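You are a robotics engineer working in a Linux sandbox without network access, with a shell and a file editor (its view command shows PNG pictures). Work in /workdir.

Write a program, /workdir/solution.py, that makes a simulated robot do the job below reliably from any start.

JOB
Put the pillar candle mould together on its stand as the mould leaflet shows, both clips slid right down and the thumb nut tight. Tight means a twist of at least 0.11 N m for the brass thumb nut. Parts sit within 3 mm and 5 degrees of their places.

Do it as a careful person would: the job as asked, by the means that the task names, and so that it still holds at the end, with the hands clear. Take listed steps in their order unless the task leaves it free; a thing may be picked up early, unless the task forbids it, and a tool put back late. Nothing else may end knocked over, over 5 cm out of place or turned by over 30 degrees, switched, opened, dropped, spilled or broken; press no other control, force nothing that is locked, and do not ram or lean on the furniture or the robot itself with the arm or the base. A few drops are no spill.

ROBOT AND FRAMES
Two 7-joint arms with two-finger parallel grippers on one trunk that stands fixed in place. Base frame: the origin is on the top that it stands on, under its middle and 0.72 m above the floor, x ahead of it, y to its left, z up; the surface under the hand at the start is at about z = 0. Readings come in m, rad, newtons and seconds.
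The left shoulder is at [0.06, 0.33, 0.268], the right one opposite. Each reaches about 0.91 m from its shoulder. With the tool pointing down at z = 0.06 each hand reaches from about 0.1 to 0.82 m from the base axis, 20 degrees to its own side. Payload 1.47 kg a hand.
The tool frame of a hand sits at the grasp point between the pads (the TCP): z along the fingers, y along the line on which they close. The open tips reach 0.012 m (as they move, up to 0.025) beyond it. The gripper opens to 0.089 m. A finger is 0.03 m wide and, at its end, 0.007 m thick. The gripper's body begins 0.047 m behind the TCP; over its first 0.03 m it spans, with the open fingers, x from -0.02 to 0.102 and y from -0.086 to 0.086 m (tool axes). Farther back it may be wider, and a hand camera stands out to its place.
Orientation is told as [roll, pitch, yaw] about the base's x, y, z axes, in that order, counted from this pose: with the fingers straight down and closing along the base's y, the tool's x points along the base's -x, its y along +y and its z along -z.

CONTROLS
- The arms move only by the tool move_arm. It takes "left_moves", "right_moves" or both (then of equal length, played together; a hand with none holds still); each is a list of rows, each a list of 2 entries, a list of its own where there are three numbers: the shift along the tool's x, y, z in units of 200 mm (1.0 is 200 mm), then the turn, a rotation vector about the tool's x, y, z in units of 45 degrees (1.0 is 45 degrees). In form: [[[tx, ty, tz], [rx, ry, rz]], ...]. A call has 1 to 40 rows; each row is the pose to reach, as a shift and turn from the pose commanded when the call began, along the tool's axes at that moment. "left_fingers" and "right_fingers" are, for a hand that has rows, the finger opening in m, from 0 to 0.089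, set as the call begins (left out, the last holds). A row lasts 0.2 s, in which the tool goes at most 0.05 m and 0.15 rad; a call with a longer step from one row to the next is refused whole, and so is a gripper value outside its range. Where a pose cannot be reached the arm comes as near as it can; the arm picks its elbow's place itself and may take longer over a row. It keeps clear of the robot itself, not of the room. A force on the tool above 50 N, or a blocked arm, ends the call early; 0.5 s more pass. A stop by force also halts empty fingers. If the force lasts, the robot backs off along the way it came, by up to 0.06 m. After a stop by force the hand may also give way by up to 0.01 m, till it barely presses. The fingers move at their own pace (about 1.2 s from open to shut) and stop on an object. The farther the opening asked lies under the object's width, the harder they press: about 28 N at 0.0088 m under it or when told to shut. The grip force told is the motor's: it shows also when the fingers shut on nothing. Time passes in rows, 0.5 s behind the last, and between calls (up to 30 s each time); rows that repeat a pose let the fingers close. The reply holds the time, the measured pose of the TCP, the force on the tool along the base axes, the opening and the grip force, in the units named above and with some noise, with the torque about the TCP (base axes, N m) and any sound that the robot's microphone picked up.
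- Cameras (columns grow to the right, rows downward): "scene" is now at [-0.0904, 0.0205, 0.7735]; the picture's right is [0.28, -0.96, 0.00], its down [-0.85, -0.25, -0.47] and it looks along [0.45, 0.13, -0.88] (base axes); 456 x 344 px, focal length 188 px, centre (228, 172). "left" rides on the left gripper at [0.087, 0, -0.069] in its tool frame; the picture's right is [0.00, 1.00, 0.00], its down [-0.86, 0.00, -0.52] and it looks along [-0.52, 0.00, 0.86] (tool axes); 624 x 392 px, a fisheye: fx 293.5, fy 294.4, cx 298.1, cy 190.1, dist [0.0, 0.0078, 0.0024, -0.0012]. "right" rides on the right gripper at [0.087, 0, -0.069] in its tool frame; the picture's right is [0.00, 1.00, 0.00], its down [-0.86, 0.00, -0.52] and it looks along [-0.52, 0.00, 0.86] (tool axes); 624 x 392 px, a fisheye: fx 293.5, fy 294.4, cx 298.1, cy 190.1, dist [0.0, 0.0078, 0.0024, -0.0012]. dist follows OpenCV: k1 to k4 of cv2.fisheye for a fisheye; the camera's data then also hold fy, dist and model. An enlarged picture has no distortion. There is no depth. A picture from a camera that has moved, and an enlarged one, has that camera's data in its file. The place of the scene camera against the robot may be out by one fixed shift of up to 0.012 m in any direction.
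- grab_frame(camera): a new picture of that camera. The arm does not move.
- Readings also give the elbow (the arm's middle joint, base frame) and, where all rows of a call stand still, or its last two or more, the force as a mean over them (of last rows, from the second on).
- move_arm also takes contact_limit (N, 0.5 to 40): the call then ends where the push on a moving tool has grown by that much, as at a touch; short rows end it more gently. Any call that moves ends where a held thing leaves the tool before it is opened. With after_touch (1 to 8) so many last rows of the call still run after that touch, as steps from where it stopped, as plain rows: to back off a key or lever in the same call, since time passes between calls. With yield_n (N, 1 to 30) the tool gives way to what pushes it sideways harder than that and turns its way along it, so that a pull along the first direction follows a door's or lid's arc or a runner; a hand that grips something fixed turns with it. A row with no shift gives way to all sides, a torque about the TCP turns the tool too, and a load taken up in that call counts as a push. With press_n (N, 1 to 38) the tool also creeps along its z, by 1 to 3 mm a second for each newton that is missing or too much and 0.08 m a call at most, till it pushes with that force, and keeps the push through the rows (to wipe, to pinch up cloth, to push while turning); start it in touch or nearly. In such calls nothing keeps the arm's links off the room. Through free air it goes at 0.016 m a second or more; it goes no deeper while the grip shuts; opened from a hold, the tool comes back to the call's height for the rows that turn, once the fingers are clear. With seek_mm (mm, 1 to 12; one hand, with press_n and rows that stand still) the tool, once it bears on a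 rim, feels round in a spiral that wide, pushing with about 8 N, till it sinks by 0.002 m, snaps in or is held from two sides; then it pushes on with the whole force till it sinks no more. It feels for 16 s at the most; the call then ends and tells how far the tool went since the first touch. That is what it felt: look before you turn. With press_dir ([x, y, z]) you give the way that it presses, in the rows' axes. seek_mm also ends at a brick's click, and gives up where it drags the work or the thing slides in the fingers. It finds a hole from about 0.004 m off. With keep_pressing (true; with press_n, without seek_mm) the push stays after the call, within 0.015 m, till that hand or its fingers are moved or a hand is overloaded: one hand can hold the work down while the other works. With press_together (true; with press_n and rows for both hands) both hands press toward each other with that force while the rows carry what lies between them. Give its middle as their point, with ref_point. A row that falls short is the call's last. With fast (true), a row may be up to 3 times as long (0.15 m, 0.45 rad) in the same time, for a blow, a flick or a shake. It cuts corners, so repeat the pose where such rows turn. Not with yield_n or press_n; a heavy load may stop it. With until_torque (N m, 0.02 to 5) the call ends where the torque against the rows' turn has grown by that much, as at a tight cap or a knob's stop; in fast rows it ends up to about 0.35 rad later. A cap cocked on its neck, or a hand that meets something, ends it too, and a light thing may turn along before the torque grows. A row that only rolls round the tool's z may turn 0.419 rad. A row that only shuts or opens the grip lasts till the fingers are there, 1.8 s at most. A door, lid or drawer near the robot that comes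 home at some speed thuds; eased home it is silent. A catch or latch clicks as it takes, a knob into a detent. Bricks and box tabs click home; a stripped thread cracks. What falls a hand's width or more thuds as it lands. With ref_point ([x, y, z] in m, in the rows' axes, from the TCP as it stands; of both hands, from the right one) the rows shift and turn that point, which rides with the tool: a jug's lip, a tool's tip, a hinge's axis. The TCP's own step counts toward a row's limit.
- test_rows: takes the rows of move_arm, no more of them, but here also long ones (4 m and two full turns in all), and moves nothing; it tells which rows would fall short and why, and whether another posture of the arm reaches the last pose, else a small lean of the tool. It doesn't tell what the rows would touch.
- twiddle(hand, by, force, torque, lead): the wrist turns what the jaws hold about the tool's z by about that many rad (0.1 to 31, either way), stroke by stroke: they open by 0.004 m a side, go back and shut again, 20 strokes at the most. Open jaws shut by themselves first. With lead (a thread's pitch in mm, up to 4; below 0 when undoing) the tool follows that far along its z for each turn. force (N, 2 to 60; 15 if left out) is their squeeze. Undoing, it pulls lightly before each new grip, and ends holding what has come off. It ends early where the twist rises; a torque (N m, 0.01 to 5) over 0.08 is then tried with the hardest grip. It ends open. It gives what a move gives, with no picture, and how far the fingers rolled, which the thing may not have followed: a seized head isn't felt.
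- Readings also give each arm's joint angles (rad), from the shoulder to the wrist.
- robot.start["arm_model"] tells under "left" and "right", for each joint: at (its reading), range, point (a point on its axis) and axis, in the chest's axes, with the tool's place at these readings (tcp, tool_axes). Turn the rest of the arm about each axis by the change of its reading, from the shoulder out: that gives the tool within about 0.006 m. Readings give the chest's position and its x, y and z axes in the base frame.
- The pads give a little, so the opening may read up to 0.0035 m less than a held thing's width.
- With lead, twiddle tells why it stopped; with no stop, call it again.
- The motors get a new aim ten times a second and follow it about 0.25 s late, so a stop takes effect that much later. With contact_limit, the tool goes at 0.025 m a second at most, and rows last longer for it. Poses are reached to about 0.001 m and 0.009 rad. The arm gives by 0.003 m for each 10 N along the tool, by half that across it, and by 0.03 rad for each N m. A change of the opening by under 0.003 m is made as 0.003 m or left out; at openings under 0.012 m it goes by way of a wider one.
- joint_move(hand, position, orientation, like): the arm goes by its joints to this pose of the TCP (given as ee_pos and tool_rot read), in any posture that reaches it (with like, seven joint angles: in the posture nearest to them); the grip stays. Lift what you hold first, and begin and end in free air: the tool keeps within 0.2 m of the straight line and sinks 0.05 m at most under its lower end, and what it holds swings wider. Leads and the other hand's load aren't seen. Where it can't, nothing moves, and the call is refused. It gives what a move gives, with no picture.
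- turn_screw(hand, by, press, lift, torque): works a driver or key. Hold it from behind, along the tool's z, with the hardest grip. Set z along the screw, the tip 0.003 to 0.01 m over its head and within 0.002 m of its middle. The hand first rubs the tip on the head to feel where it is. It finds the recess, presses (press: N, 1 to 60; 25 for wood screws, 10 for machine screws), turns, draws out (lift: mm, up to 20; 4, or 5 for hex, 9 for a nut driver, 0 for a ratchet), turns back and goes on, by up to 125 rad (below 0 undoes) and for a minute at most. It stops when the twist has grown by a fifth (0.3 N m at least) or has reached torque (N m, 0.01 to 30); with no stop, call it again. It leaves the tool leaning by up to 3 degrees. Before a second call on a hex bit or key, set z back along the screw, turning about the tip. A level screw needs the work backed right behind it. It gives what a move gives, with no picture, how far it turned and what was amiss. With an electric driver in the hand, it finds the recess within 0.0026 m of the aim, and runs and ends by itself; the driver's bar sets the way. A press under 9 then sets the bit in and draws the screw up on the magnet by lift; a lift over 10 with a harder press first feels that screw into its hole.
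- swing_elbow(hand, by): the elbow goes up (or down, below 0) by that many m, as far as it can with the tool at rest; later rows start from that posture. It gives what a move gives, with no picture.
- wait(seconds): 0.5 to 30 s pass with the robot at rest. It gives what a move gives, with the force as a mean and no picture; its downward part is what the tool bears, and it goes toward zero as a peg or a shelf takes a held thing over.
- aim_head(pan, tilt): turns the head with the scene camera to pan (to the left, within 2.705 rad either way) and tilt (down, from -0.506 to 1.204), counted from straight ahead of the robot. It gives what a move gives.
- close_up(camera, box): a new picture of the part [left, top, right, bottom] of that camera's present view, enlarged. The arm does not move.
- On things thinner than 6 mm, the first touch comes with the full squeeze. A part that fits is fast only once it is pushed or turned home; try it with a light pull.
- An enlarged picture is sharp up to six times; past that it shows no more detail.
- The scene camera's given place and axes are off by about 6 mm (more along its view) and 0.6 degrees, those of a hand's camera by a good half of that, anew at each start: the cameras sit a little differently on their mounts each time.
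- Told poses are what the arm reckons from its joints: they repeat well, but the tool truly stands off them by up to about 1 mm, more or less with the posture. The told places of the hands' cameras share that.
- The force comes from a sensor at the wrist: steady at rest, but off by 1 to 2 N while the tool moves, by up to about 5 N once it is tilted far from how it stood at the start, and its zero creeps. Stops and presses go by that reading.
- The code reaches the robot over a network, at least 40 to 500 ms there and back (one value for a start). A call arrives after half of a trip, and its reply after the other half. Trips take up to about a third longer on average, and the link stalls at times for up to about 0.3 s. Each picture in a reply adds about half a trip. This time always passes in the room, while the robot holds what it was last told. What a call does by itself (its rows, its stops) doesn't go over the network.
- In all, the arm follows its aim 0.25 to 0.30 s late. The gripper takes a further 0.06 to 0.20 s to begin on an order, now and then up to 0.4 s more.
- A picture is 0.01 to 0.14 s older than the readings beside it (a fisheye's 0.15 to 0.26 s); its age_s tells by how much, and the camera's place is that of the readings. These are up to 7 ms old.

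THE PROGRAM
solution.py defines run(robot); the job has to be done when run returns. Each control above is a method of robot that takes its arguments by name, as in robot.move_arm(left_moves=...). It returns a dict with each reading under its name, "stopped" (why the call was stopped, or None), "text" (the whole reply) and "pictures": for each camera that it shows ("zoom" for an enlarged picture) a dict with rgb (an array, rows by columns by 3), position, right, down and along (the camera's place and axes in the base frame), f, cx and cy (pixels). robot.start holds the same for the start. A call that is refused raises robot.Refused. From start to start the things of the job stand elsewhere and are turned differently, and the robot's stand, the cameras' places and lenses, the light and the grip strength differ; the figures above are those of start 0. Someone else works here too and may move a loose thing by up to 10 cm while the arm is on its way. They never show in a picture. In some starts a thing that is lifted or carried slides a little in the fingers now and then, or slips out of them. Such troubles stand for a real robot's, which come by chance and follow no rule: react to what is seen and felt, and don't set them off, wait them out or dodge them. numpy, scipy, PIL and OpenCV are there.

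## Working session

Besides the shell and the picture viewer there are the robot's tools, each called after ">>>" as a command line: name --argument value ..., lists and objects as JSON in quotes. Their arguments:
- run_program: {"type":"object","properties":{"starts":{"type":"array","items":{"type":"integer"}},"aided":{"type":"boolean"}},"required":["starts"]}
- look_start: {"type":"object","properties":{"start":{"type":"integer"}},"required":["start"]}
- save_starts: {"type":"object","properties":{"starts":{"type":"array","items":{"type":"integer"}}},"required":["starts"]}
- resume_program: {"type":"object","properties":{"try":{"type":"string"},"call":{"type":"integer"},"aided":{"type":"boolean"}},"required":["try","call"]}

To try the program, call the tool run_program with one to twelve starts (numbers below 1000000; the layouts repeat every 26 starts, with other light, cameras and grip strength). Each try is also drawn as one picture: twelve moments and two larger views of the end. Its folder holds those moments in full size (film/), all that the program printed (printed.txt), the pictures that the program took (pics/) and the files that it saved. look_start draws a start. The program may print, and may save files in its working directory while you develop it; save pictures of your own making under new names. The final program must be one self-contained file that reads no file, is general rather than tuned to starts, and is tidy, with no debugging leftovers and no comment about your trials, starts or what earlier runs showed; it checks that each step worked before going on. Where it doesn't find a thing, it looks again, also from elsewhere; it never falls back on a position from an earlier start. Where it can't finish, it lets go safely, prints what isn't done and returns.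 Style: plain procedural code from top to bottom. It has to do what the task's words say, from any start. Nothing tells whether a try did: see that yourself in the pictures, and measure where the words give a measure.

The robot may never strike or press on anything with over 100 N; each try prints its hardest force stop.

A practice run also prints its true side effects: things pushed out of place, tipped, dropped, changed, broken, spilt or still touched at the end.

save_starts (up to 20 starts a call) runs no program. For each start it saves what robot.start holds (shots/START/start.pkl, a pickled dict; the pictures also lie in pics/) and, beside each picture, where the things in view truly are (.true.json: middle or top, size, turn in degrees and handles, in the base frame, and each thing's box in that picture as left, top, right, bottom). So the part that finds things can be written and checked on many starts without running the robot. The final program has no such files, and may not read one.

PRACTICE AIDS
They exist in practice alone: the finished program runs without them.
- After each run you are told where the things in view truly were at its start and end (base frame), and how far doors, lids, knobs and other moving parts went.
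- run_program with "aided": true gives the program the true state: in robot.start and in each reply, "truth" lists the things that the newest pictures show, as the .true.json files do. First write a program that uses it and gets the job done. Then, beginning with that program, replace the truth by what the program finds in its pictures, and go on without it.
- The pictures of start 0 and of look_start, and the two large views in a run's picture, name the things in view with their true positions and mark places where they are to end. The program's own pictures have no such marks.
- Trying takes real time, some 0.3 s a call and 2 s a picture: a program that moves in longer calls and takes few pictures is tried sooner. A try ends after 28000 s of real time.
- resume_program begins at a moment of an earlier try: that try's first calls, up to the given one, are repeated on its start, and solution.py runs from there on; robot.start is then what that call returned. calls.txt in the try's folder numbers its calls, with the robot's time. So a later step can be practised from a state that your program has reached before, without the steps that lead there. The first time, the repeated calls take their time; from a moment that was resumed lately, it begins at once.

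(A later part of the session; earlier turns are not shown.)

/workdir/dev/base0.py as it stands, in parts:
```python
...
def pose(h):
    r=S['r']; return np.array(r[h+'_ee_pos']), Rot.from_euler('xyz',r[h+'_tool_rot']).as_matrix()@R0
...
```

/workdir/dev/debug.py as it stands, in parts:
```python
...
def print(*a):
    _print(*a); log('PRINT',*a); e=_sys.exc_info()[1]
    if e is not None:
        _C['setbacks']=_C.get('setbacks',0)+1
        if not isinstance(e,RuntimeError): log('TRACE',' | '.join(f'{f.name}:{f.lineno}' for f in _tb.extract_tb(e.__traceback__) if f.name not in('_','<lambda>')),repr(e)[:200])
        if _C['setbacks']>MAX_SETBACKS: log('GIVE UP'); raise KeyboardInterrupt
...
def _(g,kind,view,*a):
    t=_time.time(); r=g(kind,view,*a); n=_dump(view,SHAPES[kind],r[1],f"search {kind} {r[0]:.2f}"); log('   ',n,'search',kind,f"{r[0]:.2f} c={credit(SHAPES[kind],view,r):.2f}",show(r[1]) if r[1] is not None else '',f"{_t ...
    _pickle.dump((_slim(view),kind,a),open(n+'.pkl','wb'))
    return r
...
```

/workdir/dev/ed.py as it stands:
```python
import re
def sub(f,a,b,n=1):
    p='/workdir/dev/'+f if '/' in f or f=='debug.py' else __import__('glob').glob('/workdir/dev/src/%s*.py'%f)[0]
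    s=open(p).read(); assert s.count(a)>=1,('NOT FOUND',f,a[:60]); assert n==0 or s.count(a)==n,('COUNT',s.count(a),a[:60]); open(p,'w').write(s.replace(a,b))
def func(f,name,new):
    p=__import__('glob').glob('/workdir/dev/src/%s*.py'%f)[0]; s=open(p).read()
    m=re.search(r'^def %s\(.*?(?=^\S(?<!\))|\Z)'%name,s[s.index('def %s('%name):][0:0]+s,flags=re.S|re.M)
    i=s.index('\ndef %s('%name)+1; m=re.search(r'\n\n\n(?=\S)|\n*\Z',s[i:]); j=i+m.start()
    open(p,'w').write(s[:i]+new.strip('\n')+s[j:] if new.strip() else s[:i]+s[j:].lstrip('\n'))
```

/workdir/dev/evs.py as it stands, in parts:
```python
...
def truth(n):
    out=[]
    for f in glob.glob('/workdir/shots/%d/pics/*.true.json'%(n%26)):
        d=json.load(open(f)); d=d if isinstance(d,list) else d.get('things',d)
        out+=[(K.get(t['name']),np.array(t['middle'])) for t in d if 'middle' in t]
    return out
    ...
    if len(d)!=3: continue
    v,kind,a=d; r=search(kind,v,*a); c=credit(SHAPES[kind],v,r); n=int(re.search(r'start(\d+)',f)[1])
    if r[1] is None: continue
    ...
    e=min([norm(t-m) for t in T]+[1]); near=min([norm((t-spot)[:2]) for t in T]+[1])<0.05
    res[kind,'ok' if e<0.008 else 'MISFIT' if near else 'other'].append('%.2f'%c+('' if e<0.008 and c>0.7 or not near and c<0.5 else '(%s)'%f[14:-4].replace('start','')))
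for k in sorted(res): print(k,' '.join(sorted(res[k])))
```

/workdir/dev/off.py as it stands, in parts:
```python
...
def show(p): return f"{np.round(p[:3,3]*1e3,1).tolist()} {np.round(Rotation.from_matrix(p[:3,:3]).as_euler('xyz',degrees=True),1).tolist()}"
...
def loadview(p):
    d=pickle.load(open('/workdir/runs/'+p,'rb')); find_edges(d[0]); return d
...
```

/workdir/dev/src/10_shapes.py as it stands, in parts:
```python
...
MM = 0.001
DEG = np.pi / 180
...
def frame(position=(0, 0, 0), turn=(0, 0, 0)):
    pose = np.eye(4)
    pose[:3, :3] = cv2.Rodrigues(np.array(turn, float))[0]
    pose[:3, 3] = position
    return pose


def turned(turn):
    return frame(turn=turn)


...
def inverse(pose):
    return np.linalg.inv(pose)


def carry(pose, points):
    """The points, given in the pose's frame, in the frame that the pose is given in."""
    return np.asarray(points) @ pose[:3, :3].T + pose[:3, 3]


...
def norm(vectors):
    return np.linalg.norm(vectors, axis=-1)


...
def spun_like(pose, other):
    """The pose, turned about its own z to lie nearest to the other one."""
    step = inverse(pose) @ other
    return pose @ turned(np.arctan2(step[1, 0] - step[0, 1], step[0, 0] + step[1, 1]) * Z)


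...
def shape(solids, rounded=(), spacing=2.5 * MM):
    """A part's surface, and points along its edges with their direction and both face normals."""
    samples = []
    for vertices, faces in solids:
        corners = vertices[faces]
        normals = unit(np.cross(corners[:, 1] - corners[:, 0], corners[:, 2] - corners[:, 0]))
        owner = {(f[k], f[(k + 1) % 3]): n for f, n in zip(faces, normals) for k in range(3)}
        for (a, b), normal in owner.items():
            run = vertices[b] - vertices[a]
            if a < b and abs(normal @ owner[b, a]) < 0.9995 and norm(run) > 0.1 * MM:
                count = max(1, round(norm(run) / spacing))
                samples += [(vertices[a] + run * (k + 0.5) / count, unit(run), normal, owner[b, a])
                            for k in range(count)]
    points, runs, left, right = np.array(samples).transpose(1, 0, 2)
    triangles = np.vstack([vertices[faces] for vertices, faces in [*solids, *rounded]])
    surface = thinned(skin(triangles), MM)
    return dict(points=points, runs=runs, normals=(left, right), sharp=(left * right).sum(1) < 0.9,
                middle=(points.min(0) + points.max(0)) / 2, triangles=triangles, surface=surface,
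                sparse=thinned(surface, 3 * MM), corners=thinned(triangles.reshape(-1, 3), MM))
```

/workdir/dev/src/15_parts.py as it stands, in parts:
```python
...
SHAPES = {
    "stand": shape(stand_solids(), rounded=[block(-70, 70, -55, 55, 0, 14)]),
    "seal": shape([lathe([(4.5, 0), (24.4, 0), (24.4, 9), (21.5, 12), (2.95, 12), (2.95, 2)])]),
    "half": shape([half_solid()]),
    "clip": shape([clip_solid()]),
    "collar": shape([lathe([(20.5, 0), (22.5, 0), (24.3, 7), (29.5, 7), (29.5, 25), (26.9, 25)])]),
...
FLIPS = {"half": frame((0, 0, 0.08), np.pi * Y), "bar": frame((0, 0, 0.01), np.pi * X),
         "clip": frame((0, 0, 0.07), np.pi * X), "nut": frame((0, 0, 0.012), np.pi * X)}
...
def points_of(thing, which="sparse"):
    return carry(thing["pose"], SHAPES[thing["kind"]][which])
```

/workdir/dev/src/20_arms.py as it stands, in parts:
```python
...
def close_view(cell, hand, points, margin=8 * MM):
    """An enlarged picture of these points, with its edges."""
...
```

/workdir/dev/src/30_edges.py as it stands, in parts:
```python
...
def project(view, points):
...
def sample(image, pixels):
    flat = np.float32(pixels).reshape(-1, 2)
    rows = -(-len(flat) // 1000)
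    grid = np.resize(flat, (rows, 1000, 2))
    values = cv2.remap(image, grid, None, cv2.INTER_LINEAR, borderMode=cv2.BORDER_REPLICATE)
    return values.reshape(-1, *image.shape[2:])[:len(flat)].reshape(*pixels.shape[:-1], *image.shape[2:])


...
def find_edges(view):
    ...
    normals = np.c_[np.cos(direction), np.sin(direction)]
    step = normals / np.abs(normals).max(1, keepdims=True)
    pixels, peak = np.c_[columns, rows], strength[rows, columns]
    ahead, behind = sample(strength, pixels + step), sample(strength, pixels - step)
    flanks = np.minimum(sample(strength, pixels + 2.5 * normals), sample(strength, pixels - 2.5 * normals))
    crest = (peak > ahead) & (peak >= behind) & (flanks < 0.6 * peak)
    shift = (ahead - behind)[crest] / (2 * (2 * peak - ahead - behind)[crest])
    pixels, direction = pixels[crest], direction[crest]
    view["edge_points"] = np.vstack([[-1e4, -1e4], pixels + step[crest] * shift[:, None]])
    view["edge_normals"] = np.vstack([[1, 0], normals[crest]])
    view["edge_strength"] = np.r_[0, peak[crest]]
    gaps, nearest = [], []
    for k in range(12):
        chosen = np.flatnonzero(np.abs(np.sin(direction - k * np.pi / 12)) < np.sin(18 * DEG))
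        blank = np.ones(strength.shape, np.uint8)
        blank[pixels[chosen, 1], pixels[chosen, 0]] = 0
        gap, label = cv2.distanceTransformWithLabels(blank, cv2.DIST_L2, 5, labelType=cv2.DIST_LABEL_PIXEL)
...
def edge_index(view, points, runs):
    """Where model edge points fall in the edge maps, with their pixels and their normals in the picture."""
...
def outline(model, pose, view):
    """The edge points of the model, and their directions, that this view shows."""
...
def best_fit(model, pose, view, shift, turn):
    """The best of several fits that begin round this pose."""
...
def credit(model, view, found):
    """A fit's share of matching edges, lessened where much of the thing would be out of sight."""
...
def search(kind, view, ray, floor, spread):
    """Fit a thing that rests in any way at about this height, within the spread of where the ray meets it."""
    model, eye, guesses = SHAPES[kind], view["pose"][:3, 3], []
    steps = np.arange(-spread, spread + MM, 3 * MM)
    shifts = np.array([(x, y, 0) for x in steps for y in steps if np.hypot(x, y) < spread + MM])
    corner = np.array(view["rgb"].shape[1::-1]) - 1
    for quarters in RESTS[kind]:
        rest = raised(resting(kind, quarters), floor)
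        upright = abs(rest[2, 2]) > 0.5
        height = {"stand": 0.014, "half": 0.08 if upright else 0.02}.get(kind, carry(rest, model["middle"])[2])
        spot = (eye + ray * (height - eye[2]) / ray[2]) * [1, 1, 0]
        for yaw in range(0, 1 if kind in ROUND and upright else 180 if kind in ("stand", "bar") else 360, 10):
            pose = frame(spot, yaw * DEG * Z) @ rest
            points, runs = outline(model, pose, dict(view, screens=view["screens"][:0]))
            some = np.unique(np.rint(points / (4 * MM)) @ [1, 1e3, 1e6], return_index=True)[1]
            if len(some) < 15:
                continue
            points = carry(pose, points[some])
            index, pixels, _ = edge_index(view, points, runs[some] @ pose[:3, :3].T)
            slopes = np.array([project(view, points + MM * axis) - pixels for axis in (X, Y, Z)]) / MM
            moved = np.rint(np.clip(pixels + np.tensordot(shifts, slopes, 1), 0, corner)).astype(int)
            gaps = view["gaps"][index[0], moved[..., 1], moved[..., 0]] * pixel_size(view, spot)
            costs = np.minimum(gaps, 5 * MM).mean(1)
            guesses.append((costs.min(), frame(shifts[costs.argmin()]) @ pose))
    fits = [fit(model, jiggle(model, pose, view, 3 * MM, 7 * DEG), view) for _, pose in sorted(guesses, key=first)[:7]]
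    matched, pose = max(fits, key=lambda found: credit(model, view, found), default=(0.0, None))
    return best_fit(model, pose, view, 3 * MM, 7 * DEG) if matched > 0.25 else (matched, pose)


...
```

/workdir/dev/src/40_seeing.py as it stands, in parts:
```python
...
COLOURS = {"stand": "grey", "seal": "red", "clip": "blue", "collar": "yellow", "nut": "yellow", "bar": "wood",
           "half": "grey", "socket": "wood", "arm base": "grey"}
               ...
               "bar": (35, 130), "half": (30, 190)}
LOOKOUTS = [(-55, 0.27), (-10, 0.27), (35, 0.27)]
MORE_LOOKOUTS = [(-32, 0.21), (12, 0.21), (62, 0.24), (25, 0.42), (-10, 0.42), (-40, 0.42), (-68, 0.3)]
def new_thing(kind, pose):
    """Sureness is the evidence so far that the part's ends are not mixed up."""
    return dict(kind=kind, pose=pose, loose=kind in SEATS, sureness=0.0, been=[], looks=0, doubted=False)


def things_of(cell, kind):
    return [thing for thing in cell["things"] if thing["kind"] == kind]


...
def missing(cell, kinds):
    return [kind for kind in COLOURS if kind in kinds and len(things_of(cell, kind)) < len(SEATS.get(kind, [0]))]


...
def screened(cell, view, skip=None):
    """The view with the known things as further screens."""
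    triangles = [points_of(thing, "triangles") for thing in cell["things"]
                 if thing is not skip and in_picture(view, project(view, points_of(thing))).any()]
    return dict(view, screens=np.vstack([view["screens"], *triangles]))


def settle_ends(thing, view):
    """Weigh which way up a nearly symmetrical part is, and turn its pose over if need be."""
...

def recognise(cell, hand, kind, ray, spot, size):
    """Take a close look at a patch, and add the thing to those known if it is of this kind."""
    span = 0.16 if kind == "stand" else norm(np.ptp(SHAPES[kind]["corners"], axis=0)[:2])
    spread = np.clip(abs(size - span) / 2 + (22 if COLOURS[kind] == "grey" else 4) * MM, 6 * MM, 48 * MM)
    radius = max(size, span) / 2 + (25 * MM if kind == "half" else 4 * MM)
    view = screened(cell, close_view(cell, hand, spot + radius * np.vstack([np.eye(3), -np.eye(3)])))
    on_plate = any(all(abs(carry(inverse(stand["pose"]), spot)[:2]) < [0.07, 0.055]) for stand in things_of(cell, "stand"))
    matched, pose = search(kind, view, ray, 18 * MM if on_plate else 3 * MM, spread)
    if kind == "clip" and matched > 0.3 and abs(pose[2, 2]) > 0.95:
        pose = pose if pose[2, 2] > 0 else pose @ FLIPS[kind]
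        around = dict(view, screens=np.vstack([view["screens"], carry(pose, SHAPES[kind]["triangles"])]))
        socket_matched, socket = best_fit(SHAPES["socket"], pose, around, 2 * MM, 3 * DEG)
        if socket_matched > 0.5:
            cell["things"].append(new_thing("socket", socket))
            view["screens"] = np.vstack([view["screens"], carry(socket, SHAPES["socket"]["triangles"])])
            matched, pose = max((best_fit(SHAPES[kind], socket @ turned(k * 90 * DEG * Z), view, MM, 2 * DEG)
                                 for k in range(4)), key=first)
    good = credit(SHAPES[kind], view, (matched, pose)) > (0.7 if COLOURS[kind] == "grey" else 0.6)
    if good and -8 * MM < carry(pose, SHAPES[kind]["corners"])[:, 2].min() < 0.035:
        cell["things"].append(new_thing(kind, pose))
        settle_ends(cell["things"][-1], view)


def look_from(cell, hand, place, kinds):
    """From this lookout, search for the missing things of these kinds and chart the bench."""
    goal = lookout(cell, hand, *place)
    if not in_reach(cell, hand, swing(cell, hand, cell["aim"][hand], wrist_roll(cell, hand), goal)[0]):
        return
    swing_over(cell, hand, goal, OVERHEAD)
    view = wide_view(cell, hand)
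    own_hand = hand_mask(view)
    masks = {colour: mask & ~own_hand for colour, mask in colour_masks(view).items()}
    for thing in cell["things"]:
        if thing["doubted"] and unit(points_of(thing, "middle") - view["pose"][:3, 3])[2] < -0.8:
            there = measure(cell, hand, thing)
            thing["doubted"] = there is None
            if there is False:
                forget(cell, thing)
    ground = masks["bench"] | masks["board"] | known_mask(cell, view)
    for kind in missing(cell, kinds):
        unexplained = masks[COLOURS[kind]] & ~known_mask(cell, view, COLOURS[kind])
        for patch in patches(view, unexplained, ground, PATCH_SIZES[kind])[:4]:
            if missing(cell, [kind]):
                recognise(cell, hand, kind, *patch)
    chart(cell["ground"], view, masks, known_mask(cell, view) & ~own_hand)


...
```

```bash
cd /workdir/dev; sed -i "s/np.array(t\['middle'\])) for t in d if 'middle' in t/np.array(t['centre'])) for t in d/" evs.py; cat >> off.py <<'EOF'
def overlay(v,m,pose,txt='',edges=False):
    im=v['rgb'][:,:,::-1].copy()
    if edges:
        q=np.rint(v['edge_points'][1:]).astype(int).clip(0,np.array(im.shape[1::-1])-1); im[q[:,1],q[:,0]]=(255,0,255)
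    p,r=outline(m,pose,v)
    if len(p):
        idx,px,n=edge_index(v,carry(pose,p),r@pose[:3,:3].T)
        for q,g in zip(px,v['gaps'][idx]): cv2.circle(im,tuple(int(x*16) for x in q),26,(0,255,0) if g<2.1 else (0,0,255),-1,cv2.LINE_AA,4)
    cv2.putText(im,txt,(4,30),0,0.7,(255,255,0),2); return cv2.copyMakeBorder(im,0,624-im.shape[0],0,624-im.shape[1],0) if max(im.shape[:2])<=624 else cv2.resize(im,(624,624))
def sheet(ims,cols=3,sc=0.6,out='/tmp/a.png'):
    while len(ims)%cols: ims.append(ims[0]*0)
    cv2.imwrite(out,cv2.resize(np.vstack([np.hstack(ims[j:j+cols]) for j in range(0,len(ims),cols)]),None,fx=sc,fy=sc,interpolation=cv2.INTER_AREA))
def redo(names,edges=False):
    ims=[]
    for n in names:
        v,k,a=loadview(n.replace('_','_start')+'.pkl'); t=time.time(); r=search(k,v,*a); print(n,k,'%.2f'%r[0],show(r[1]),'spread %.0f %.1fs'%(a[2]*1e3,time.time()-t)); ims.append(overlay(v,SHAPES[k],r[1],n+' %.2f'%r[0],edges))
    return ims
EOF
python3 - <<'EOF'
exec(open('off.py').read())
sheet(redo(['022_7/m005','022_15/m005','022_17/m006','022_14/m012','022_14/m034','018_7/m002']))
EOF
```

```text
022_7/m005 bar 0.74 [247.8, 124.7, 17.9] [66.7, -1.1, -179.4] spread 22 1.0s
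022_15/m005 bar 0.89 [335.1, -363.2, 9.5] [89.4, -0.0, 4.8] spread 17 0.7s
022_17/m006 bar 0.68 [295.3, 88.5, 14.4] [108.1, -0.5, -0.2] spread 23 1.1s
022_14/m012 half 0.80 [208.4, 502.6, 16.9] [-94.3, 1.0, -176.5] spread 23 1.5s
022_14/m034 half 0.84 [215.2, 412.8, 23.5] [-86.6, 0.2, 3.7] spread 48 1.6s
018_7/m002 seal 0.60 [277.4, -187.3, 5.0] [-15.3, -2.2, -2.7] spread 14 1.1s
```

View /tmp/a.png

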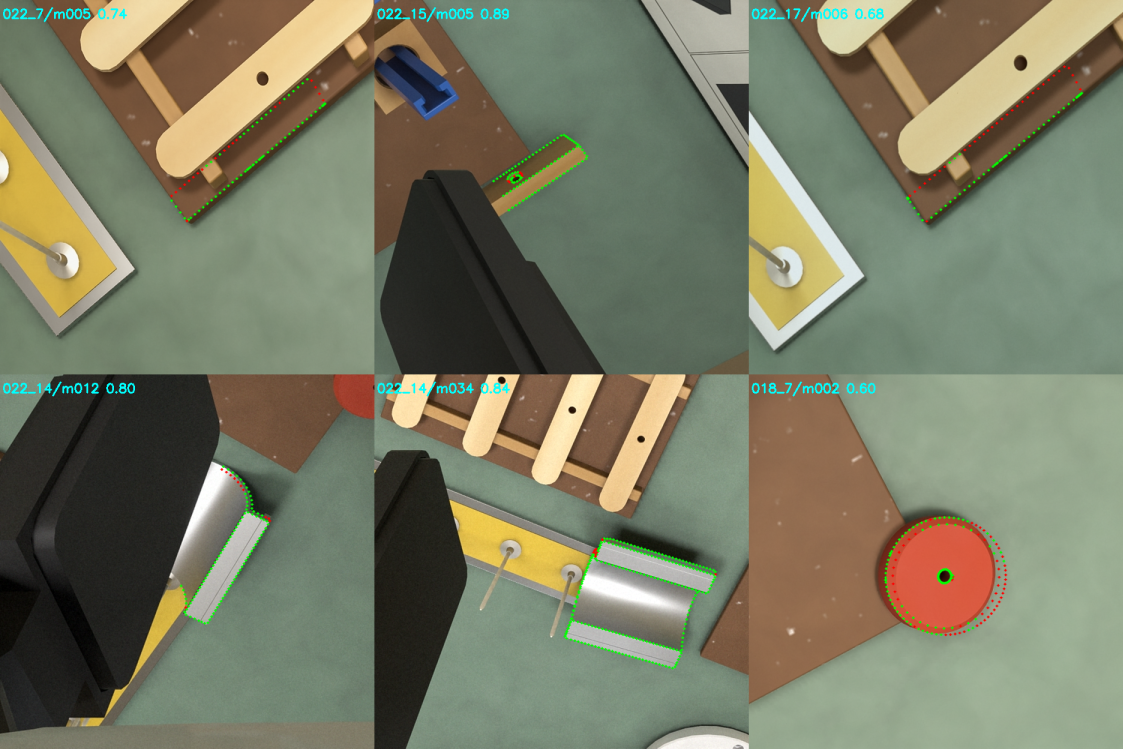

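```bash
cd /workdir/dev; python3 - <<'EOF'
from ed import *
sub('10','''    samples = []
    for vertices, faces in solids:''','''    samples, chance = [], np.random.default_rng(0)
    for vertices, faces in solids:''')
sub('10','norm(run) > 0.1 * MM:','norm(run) > chance.uniform(0.1 * MM, 0.6 * spacing):')
func('30','credit','''
def share_shown(model, pose, view):
    """How much of the edges that face the camera is in the picture and not behind something else."""
    unhindered = dict(view, screens=view["screens"][:0], focal=view["focal"] / 100, centre=np.array([50, 50]))
    return len(outline(model, pose, view)[0]) / max(1, len(outline(model, pose, unhindered)[0]))
''')
sub('30','key=lambda found: credit(model, view, found), default','key=lambda found: found[0] * share_shown(model, found[1], view) ** 0.4, default')
func('40','recognise','''
def recognise(cell, hand, kind, ray, spot, size):
    """Take a close look at a patch. Gives the thing of this kind that is there, if any, and a clip's socket."""
    model = SHAPES[kind]
    span = 0.16 if kind == "stand" else norm(np.ptp(model["corners"], axis=0)[:2])
    spread = np.clip(abs(size - span) / 2 + (22 if COLOURS[kind] == "grey" else 4) * MM, 6 * MM, 48 * MM)
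    radius = max(size, span) / 2 + (25 * MM if kind == "half" else 4 * MM)
    view = screened(cell, close_view(cell, hand, spot + radius * np.vstack([np.eye(3), -np.eye(3)])))
    on_plate = any(all(abs(carry(inverse(stand["pose"]), spot)[:2]) < [0.07, 0.055]) for stand in things_of(cell, "stand"))
    matched, pose = search(kind, view, ray, 18 * MM if on_plate else 3 * MM, spread)
    sockets = []
    if kind == "clip" and matched > 0.3 and abs(pose[2, 2]) > 0.95:
        pose = pose if pose[2, 2] > 0 else pose @ FLIPS[kind]
        around = dict(view, screens=np.vstack([view["screens"], carry(pose, model["triangles"])]))
        socket_matched, socket = best_fit(SHAPES["socket"], spun_like(frame(pose[:3, 3]), pose), around, 2 * MM, 3 * DEG)
        if socket_matched > 0.5:
            sockets = [new_thing("socket", socket)]
            view["screens"] = np.vstack([view["screens"], points_of(sockets[0], "triangles")])
            matched, pose = max((best_fit(model, socket @ turned(k * 90 * DEG * Z), view, MM, 2 * DEG)
                                 for k in range(4)), key=first)
    if matched < GOOD_MATCH.get(kind, 0.78) or share_shown(model, pose, view) < 0.5:
        return []
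    thing = new_thing(kind, pose)
    settle_ends(thing, view)
    return [thing] + sockets


def plausible(cell, thing, view, mask):
    """Whether a thing that was just found has its colour, rests on something, and isn't known already."""
    points = points_of(thing)
    coloured = sample(np.float32(mask), project(view, points)).mean() > (0.1 if COLOURS[thing["kind"]] == "grey" else 0.25)
    known = any(norm(points_of(other, "middle") - points_of(thing, "middle")) < 0.011 for other in cell["things"]
                if other["kind"] == thing["kind"])
    return coloured and not known and -8 * MM < points[:, 2].min() < 0.035
''')
sub('40','''            if missing(cell, [kind]):
                recognise(cell, hand, kind, *patch)
''','''            found = recognise(cell, hand, kind, *patch) if missing(cell, [kind]) else []
            if found and plausible(cell, found[0], view, masks[COLOURS[kind]]):
                cell["things"] += found
''')
sub('40','LOOKOUTS = [(-55','GOOD_MATCH = {"stand": 0.7, "half": 0.72, "clip": 0.68}\nLOOKOUTS = [(-55')
sub('debug.py',"c={credit(SHAPES[kind],view,r):.2f}","v={share_shown(SHAPES[kind],r[1],view) if r[1] is not None else 0:.1f}")
s=open('evs.py').read().replace("c=credit(SHAPES[kind],v,r);","c=r[0]*(r[1] is not None and share_shown(SHAPES[kind],r[1],v)>0.5);").replace("not near and c<0.5","not near and c<0.6").replace("e<0.008 and c>0.7","e<0.008 and c>0.76")
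open('evs.py','w').write(s)
EOF
python3 evs.py '022*' '018*'
```

```text
('bar', 'ok') 0.84 0.89 0.93 0.96
('bar', 'other') 0.25 0.30 0.65(022_17/m006) 0.74(022_7/m005)
('clip', 'ok') 0.73(022_15/m003) 0.74(022_17/m009) 0.74(022_7/m008) 0.77 0.78 0.78 0.79 0.81 0.82 0.83 0.83 0.87
('clip', 'other') 0.60 0.95(022_1/m046)
('collar', 'ok') 0.92 0.95 0.97 0.97 0.98 0.98
('half', 'MISFIT') 0.00(022_14/m027) 0.00(022_14/m031) 0.54(018_2/m006) 0.70(022_14/m013) 0.80(022_14/m012)
('half', 'ok') 0.71(022_14/m028) 0.75(022_14/m030) 0.75(022_15/m011) 0.76 0.84 0.84 0.86 0.88 0.91 0.91 0.91 0.91 0.92 0.92
('half', 'other') 0.00 0.00 0.00 0.00 0.00 0.00 0.23 0.23 0.27 0.29 0.30 0.30 0.31 0.32 0.35 0.36 0.37 0.37 0.38 0.39 0.40 0.40 0.41 0.42 0.43 0.44 0.48 0.50 0.52
('nut', 'ok') 0.83 0.84 0.88 0.88 0.88 0.90
('seal', 'ok') 0.93 0.96 0.96 0.97 0.97 0.98 0.98
('seal', 'other') 0.41 0.46 0.61(018_7/m031) 0.67(018_7/m033) 0.68(018_7/m030) 0.73(018_7/m032)
('stand', 'MISFIT') 0.87(022_1/m001) 0.91(022_14/m001) 0.92(022_2/m001)
('stand', 'ok') 0.93
('stand', 'other') 0.16 0.17 0.18 0.88(022_17/m003) 0.88(022_7/m001)
```

```bash
cd /workdir && ls dev dev/src runs | head -100 && wc -l dev/src/*
```

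```text
dev:
a.png
b.png
base0.py
brief.sh
build.py
c.png
collect.py
debug.py
ed.py
evs.py
exp1.py
exp2.py
f_bar.png
f_clip.png
f_collar.png
f_half.png
f_nut.png
f_seal.png
lay.py
lib.py
off.py
params.py
rect.py
sc0.png
sc1.png
src
t1.py
t2.py
t3.py
t4.py
t5.py
tile.py
x_seal.py

dev/src:
10_shapes.py
15_parts.py
20_arms.py
30_edges.py
40_seeing.py
45_ground.py
50_planning.py
60_handling.py
70_job.py

runs:
002_start1
004_start1
005_start20
006_start15
007_start4
008_start18
008_start2
008_start7
009_start26
009_start27
009_start32
009_start34
009_start40
009_start41
009_start43
009_start45
009_start47
009_start48
010_start16
011_start16
012_start16
013_start16
014_start16
015_start16
016_start16
017_start0
017_start18
017_start5
017_start7
018_start1
018_start14
018_start15
018_start17
018_start2
018_start21
018_start22
018_start7
019_start7
020_start7
021_start7
022_start1
022_start14
022_start15
022_start17
022_start2
022_start7
  160 dev/src/10_shapes.py
   98 dev/src/15_parts.py
  254 dev/src/20_arms.py
  193 dev/src/30_edges.py
  214 dev/src/40_seeing.py
   89 dev/src/45_ground.py
  229 dev/src/50_planning.py
  243 dev/src/60_handling.py
   99 dev/src/70_job.py
 1579 total
```

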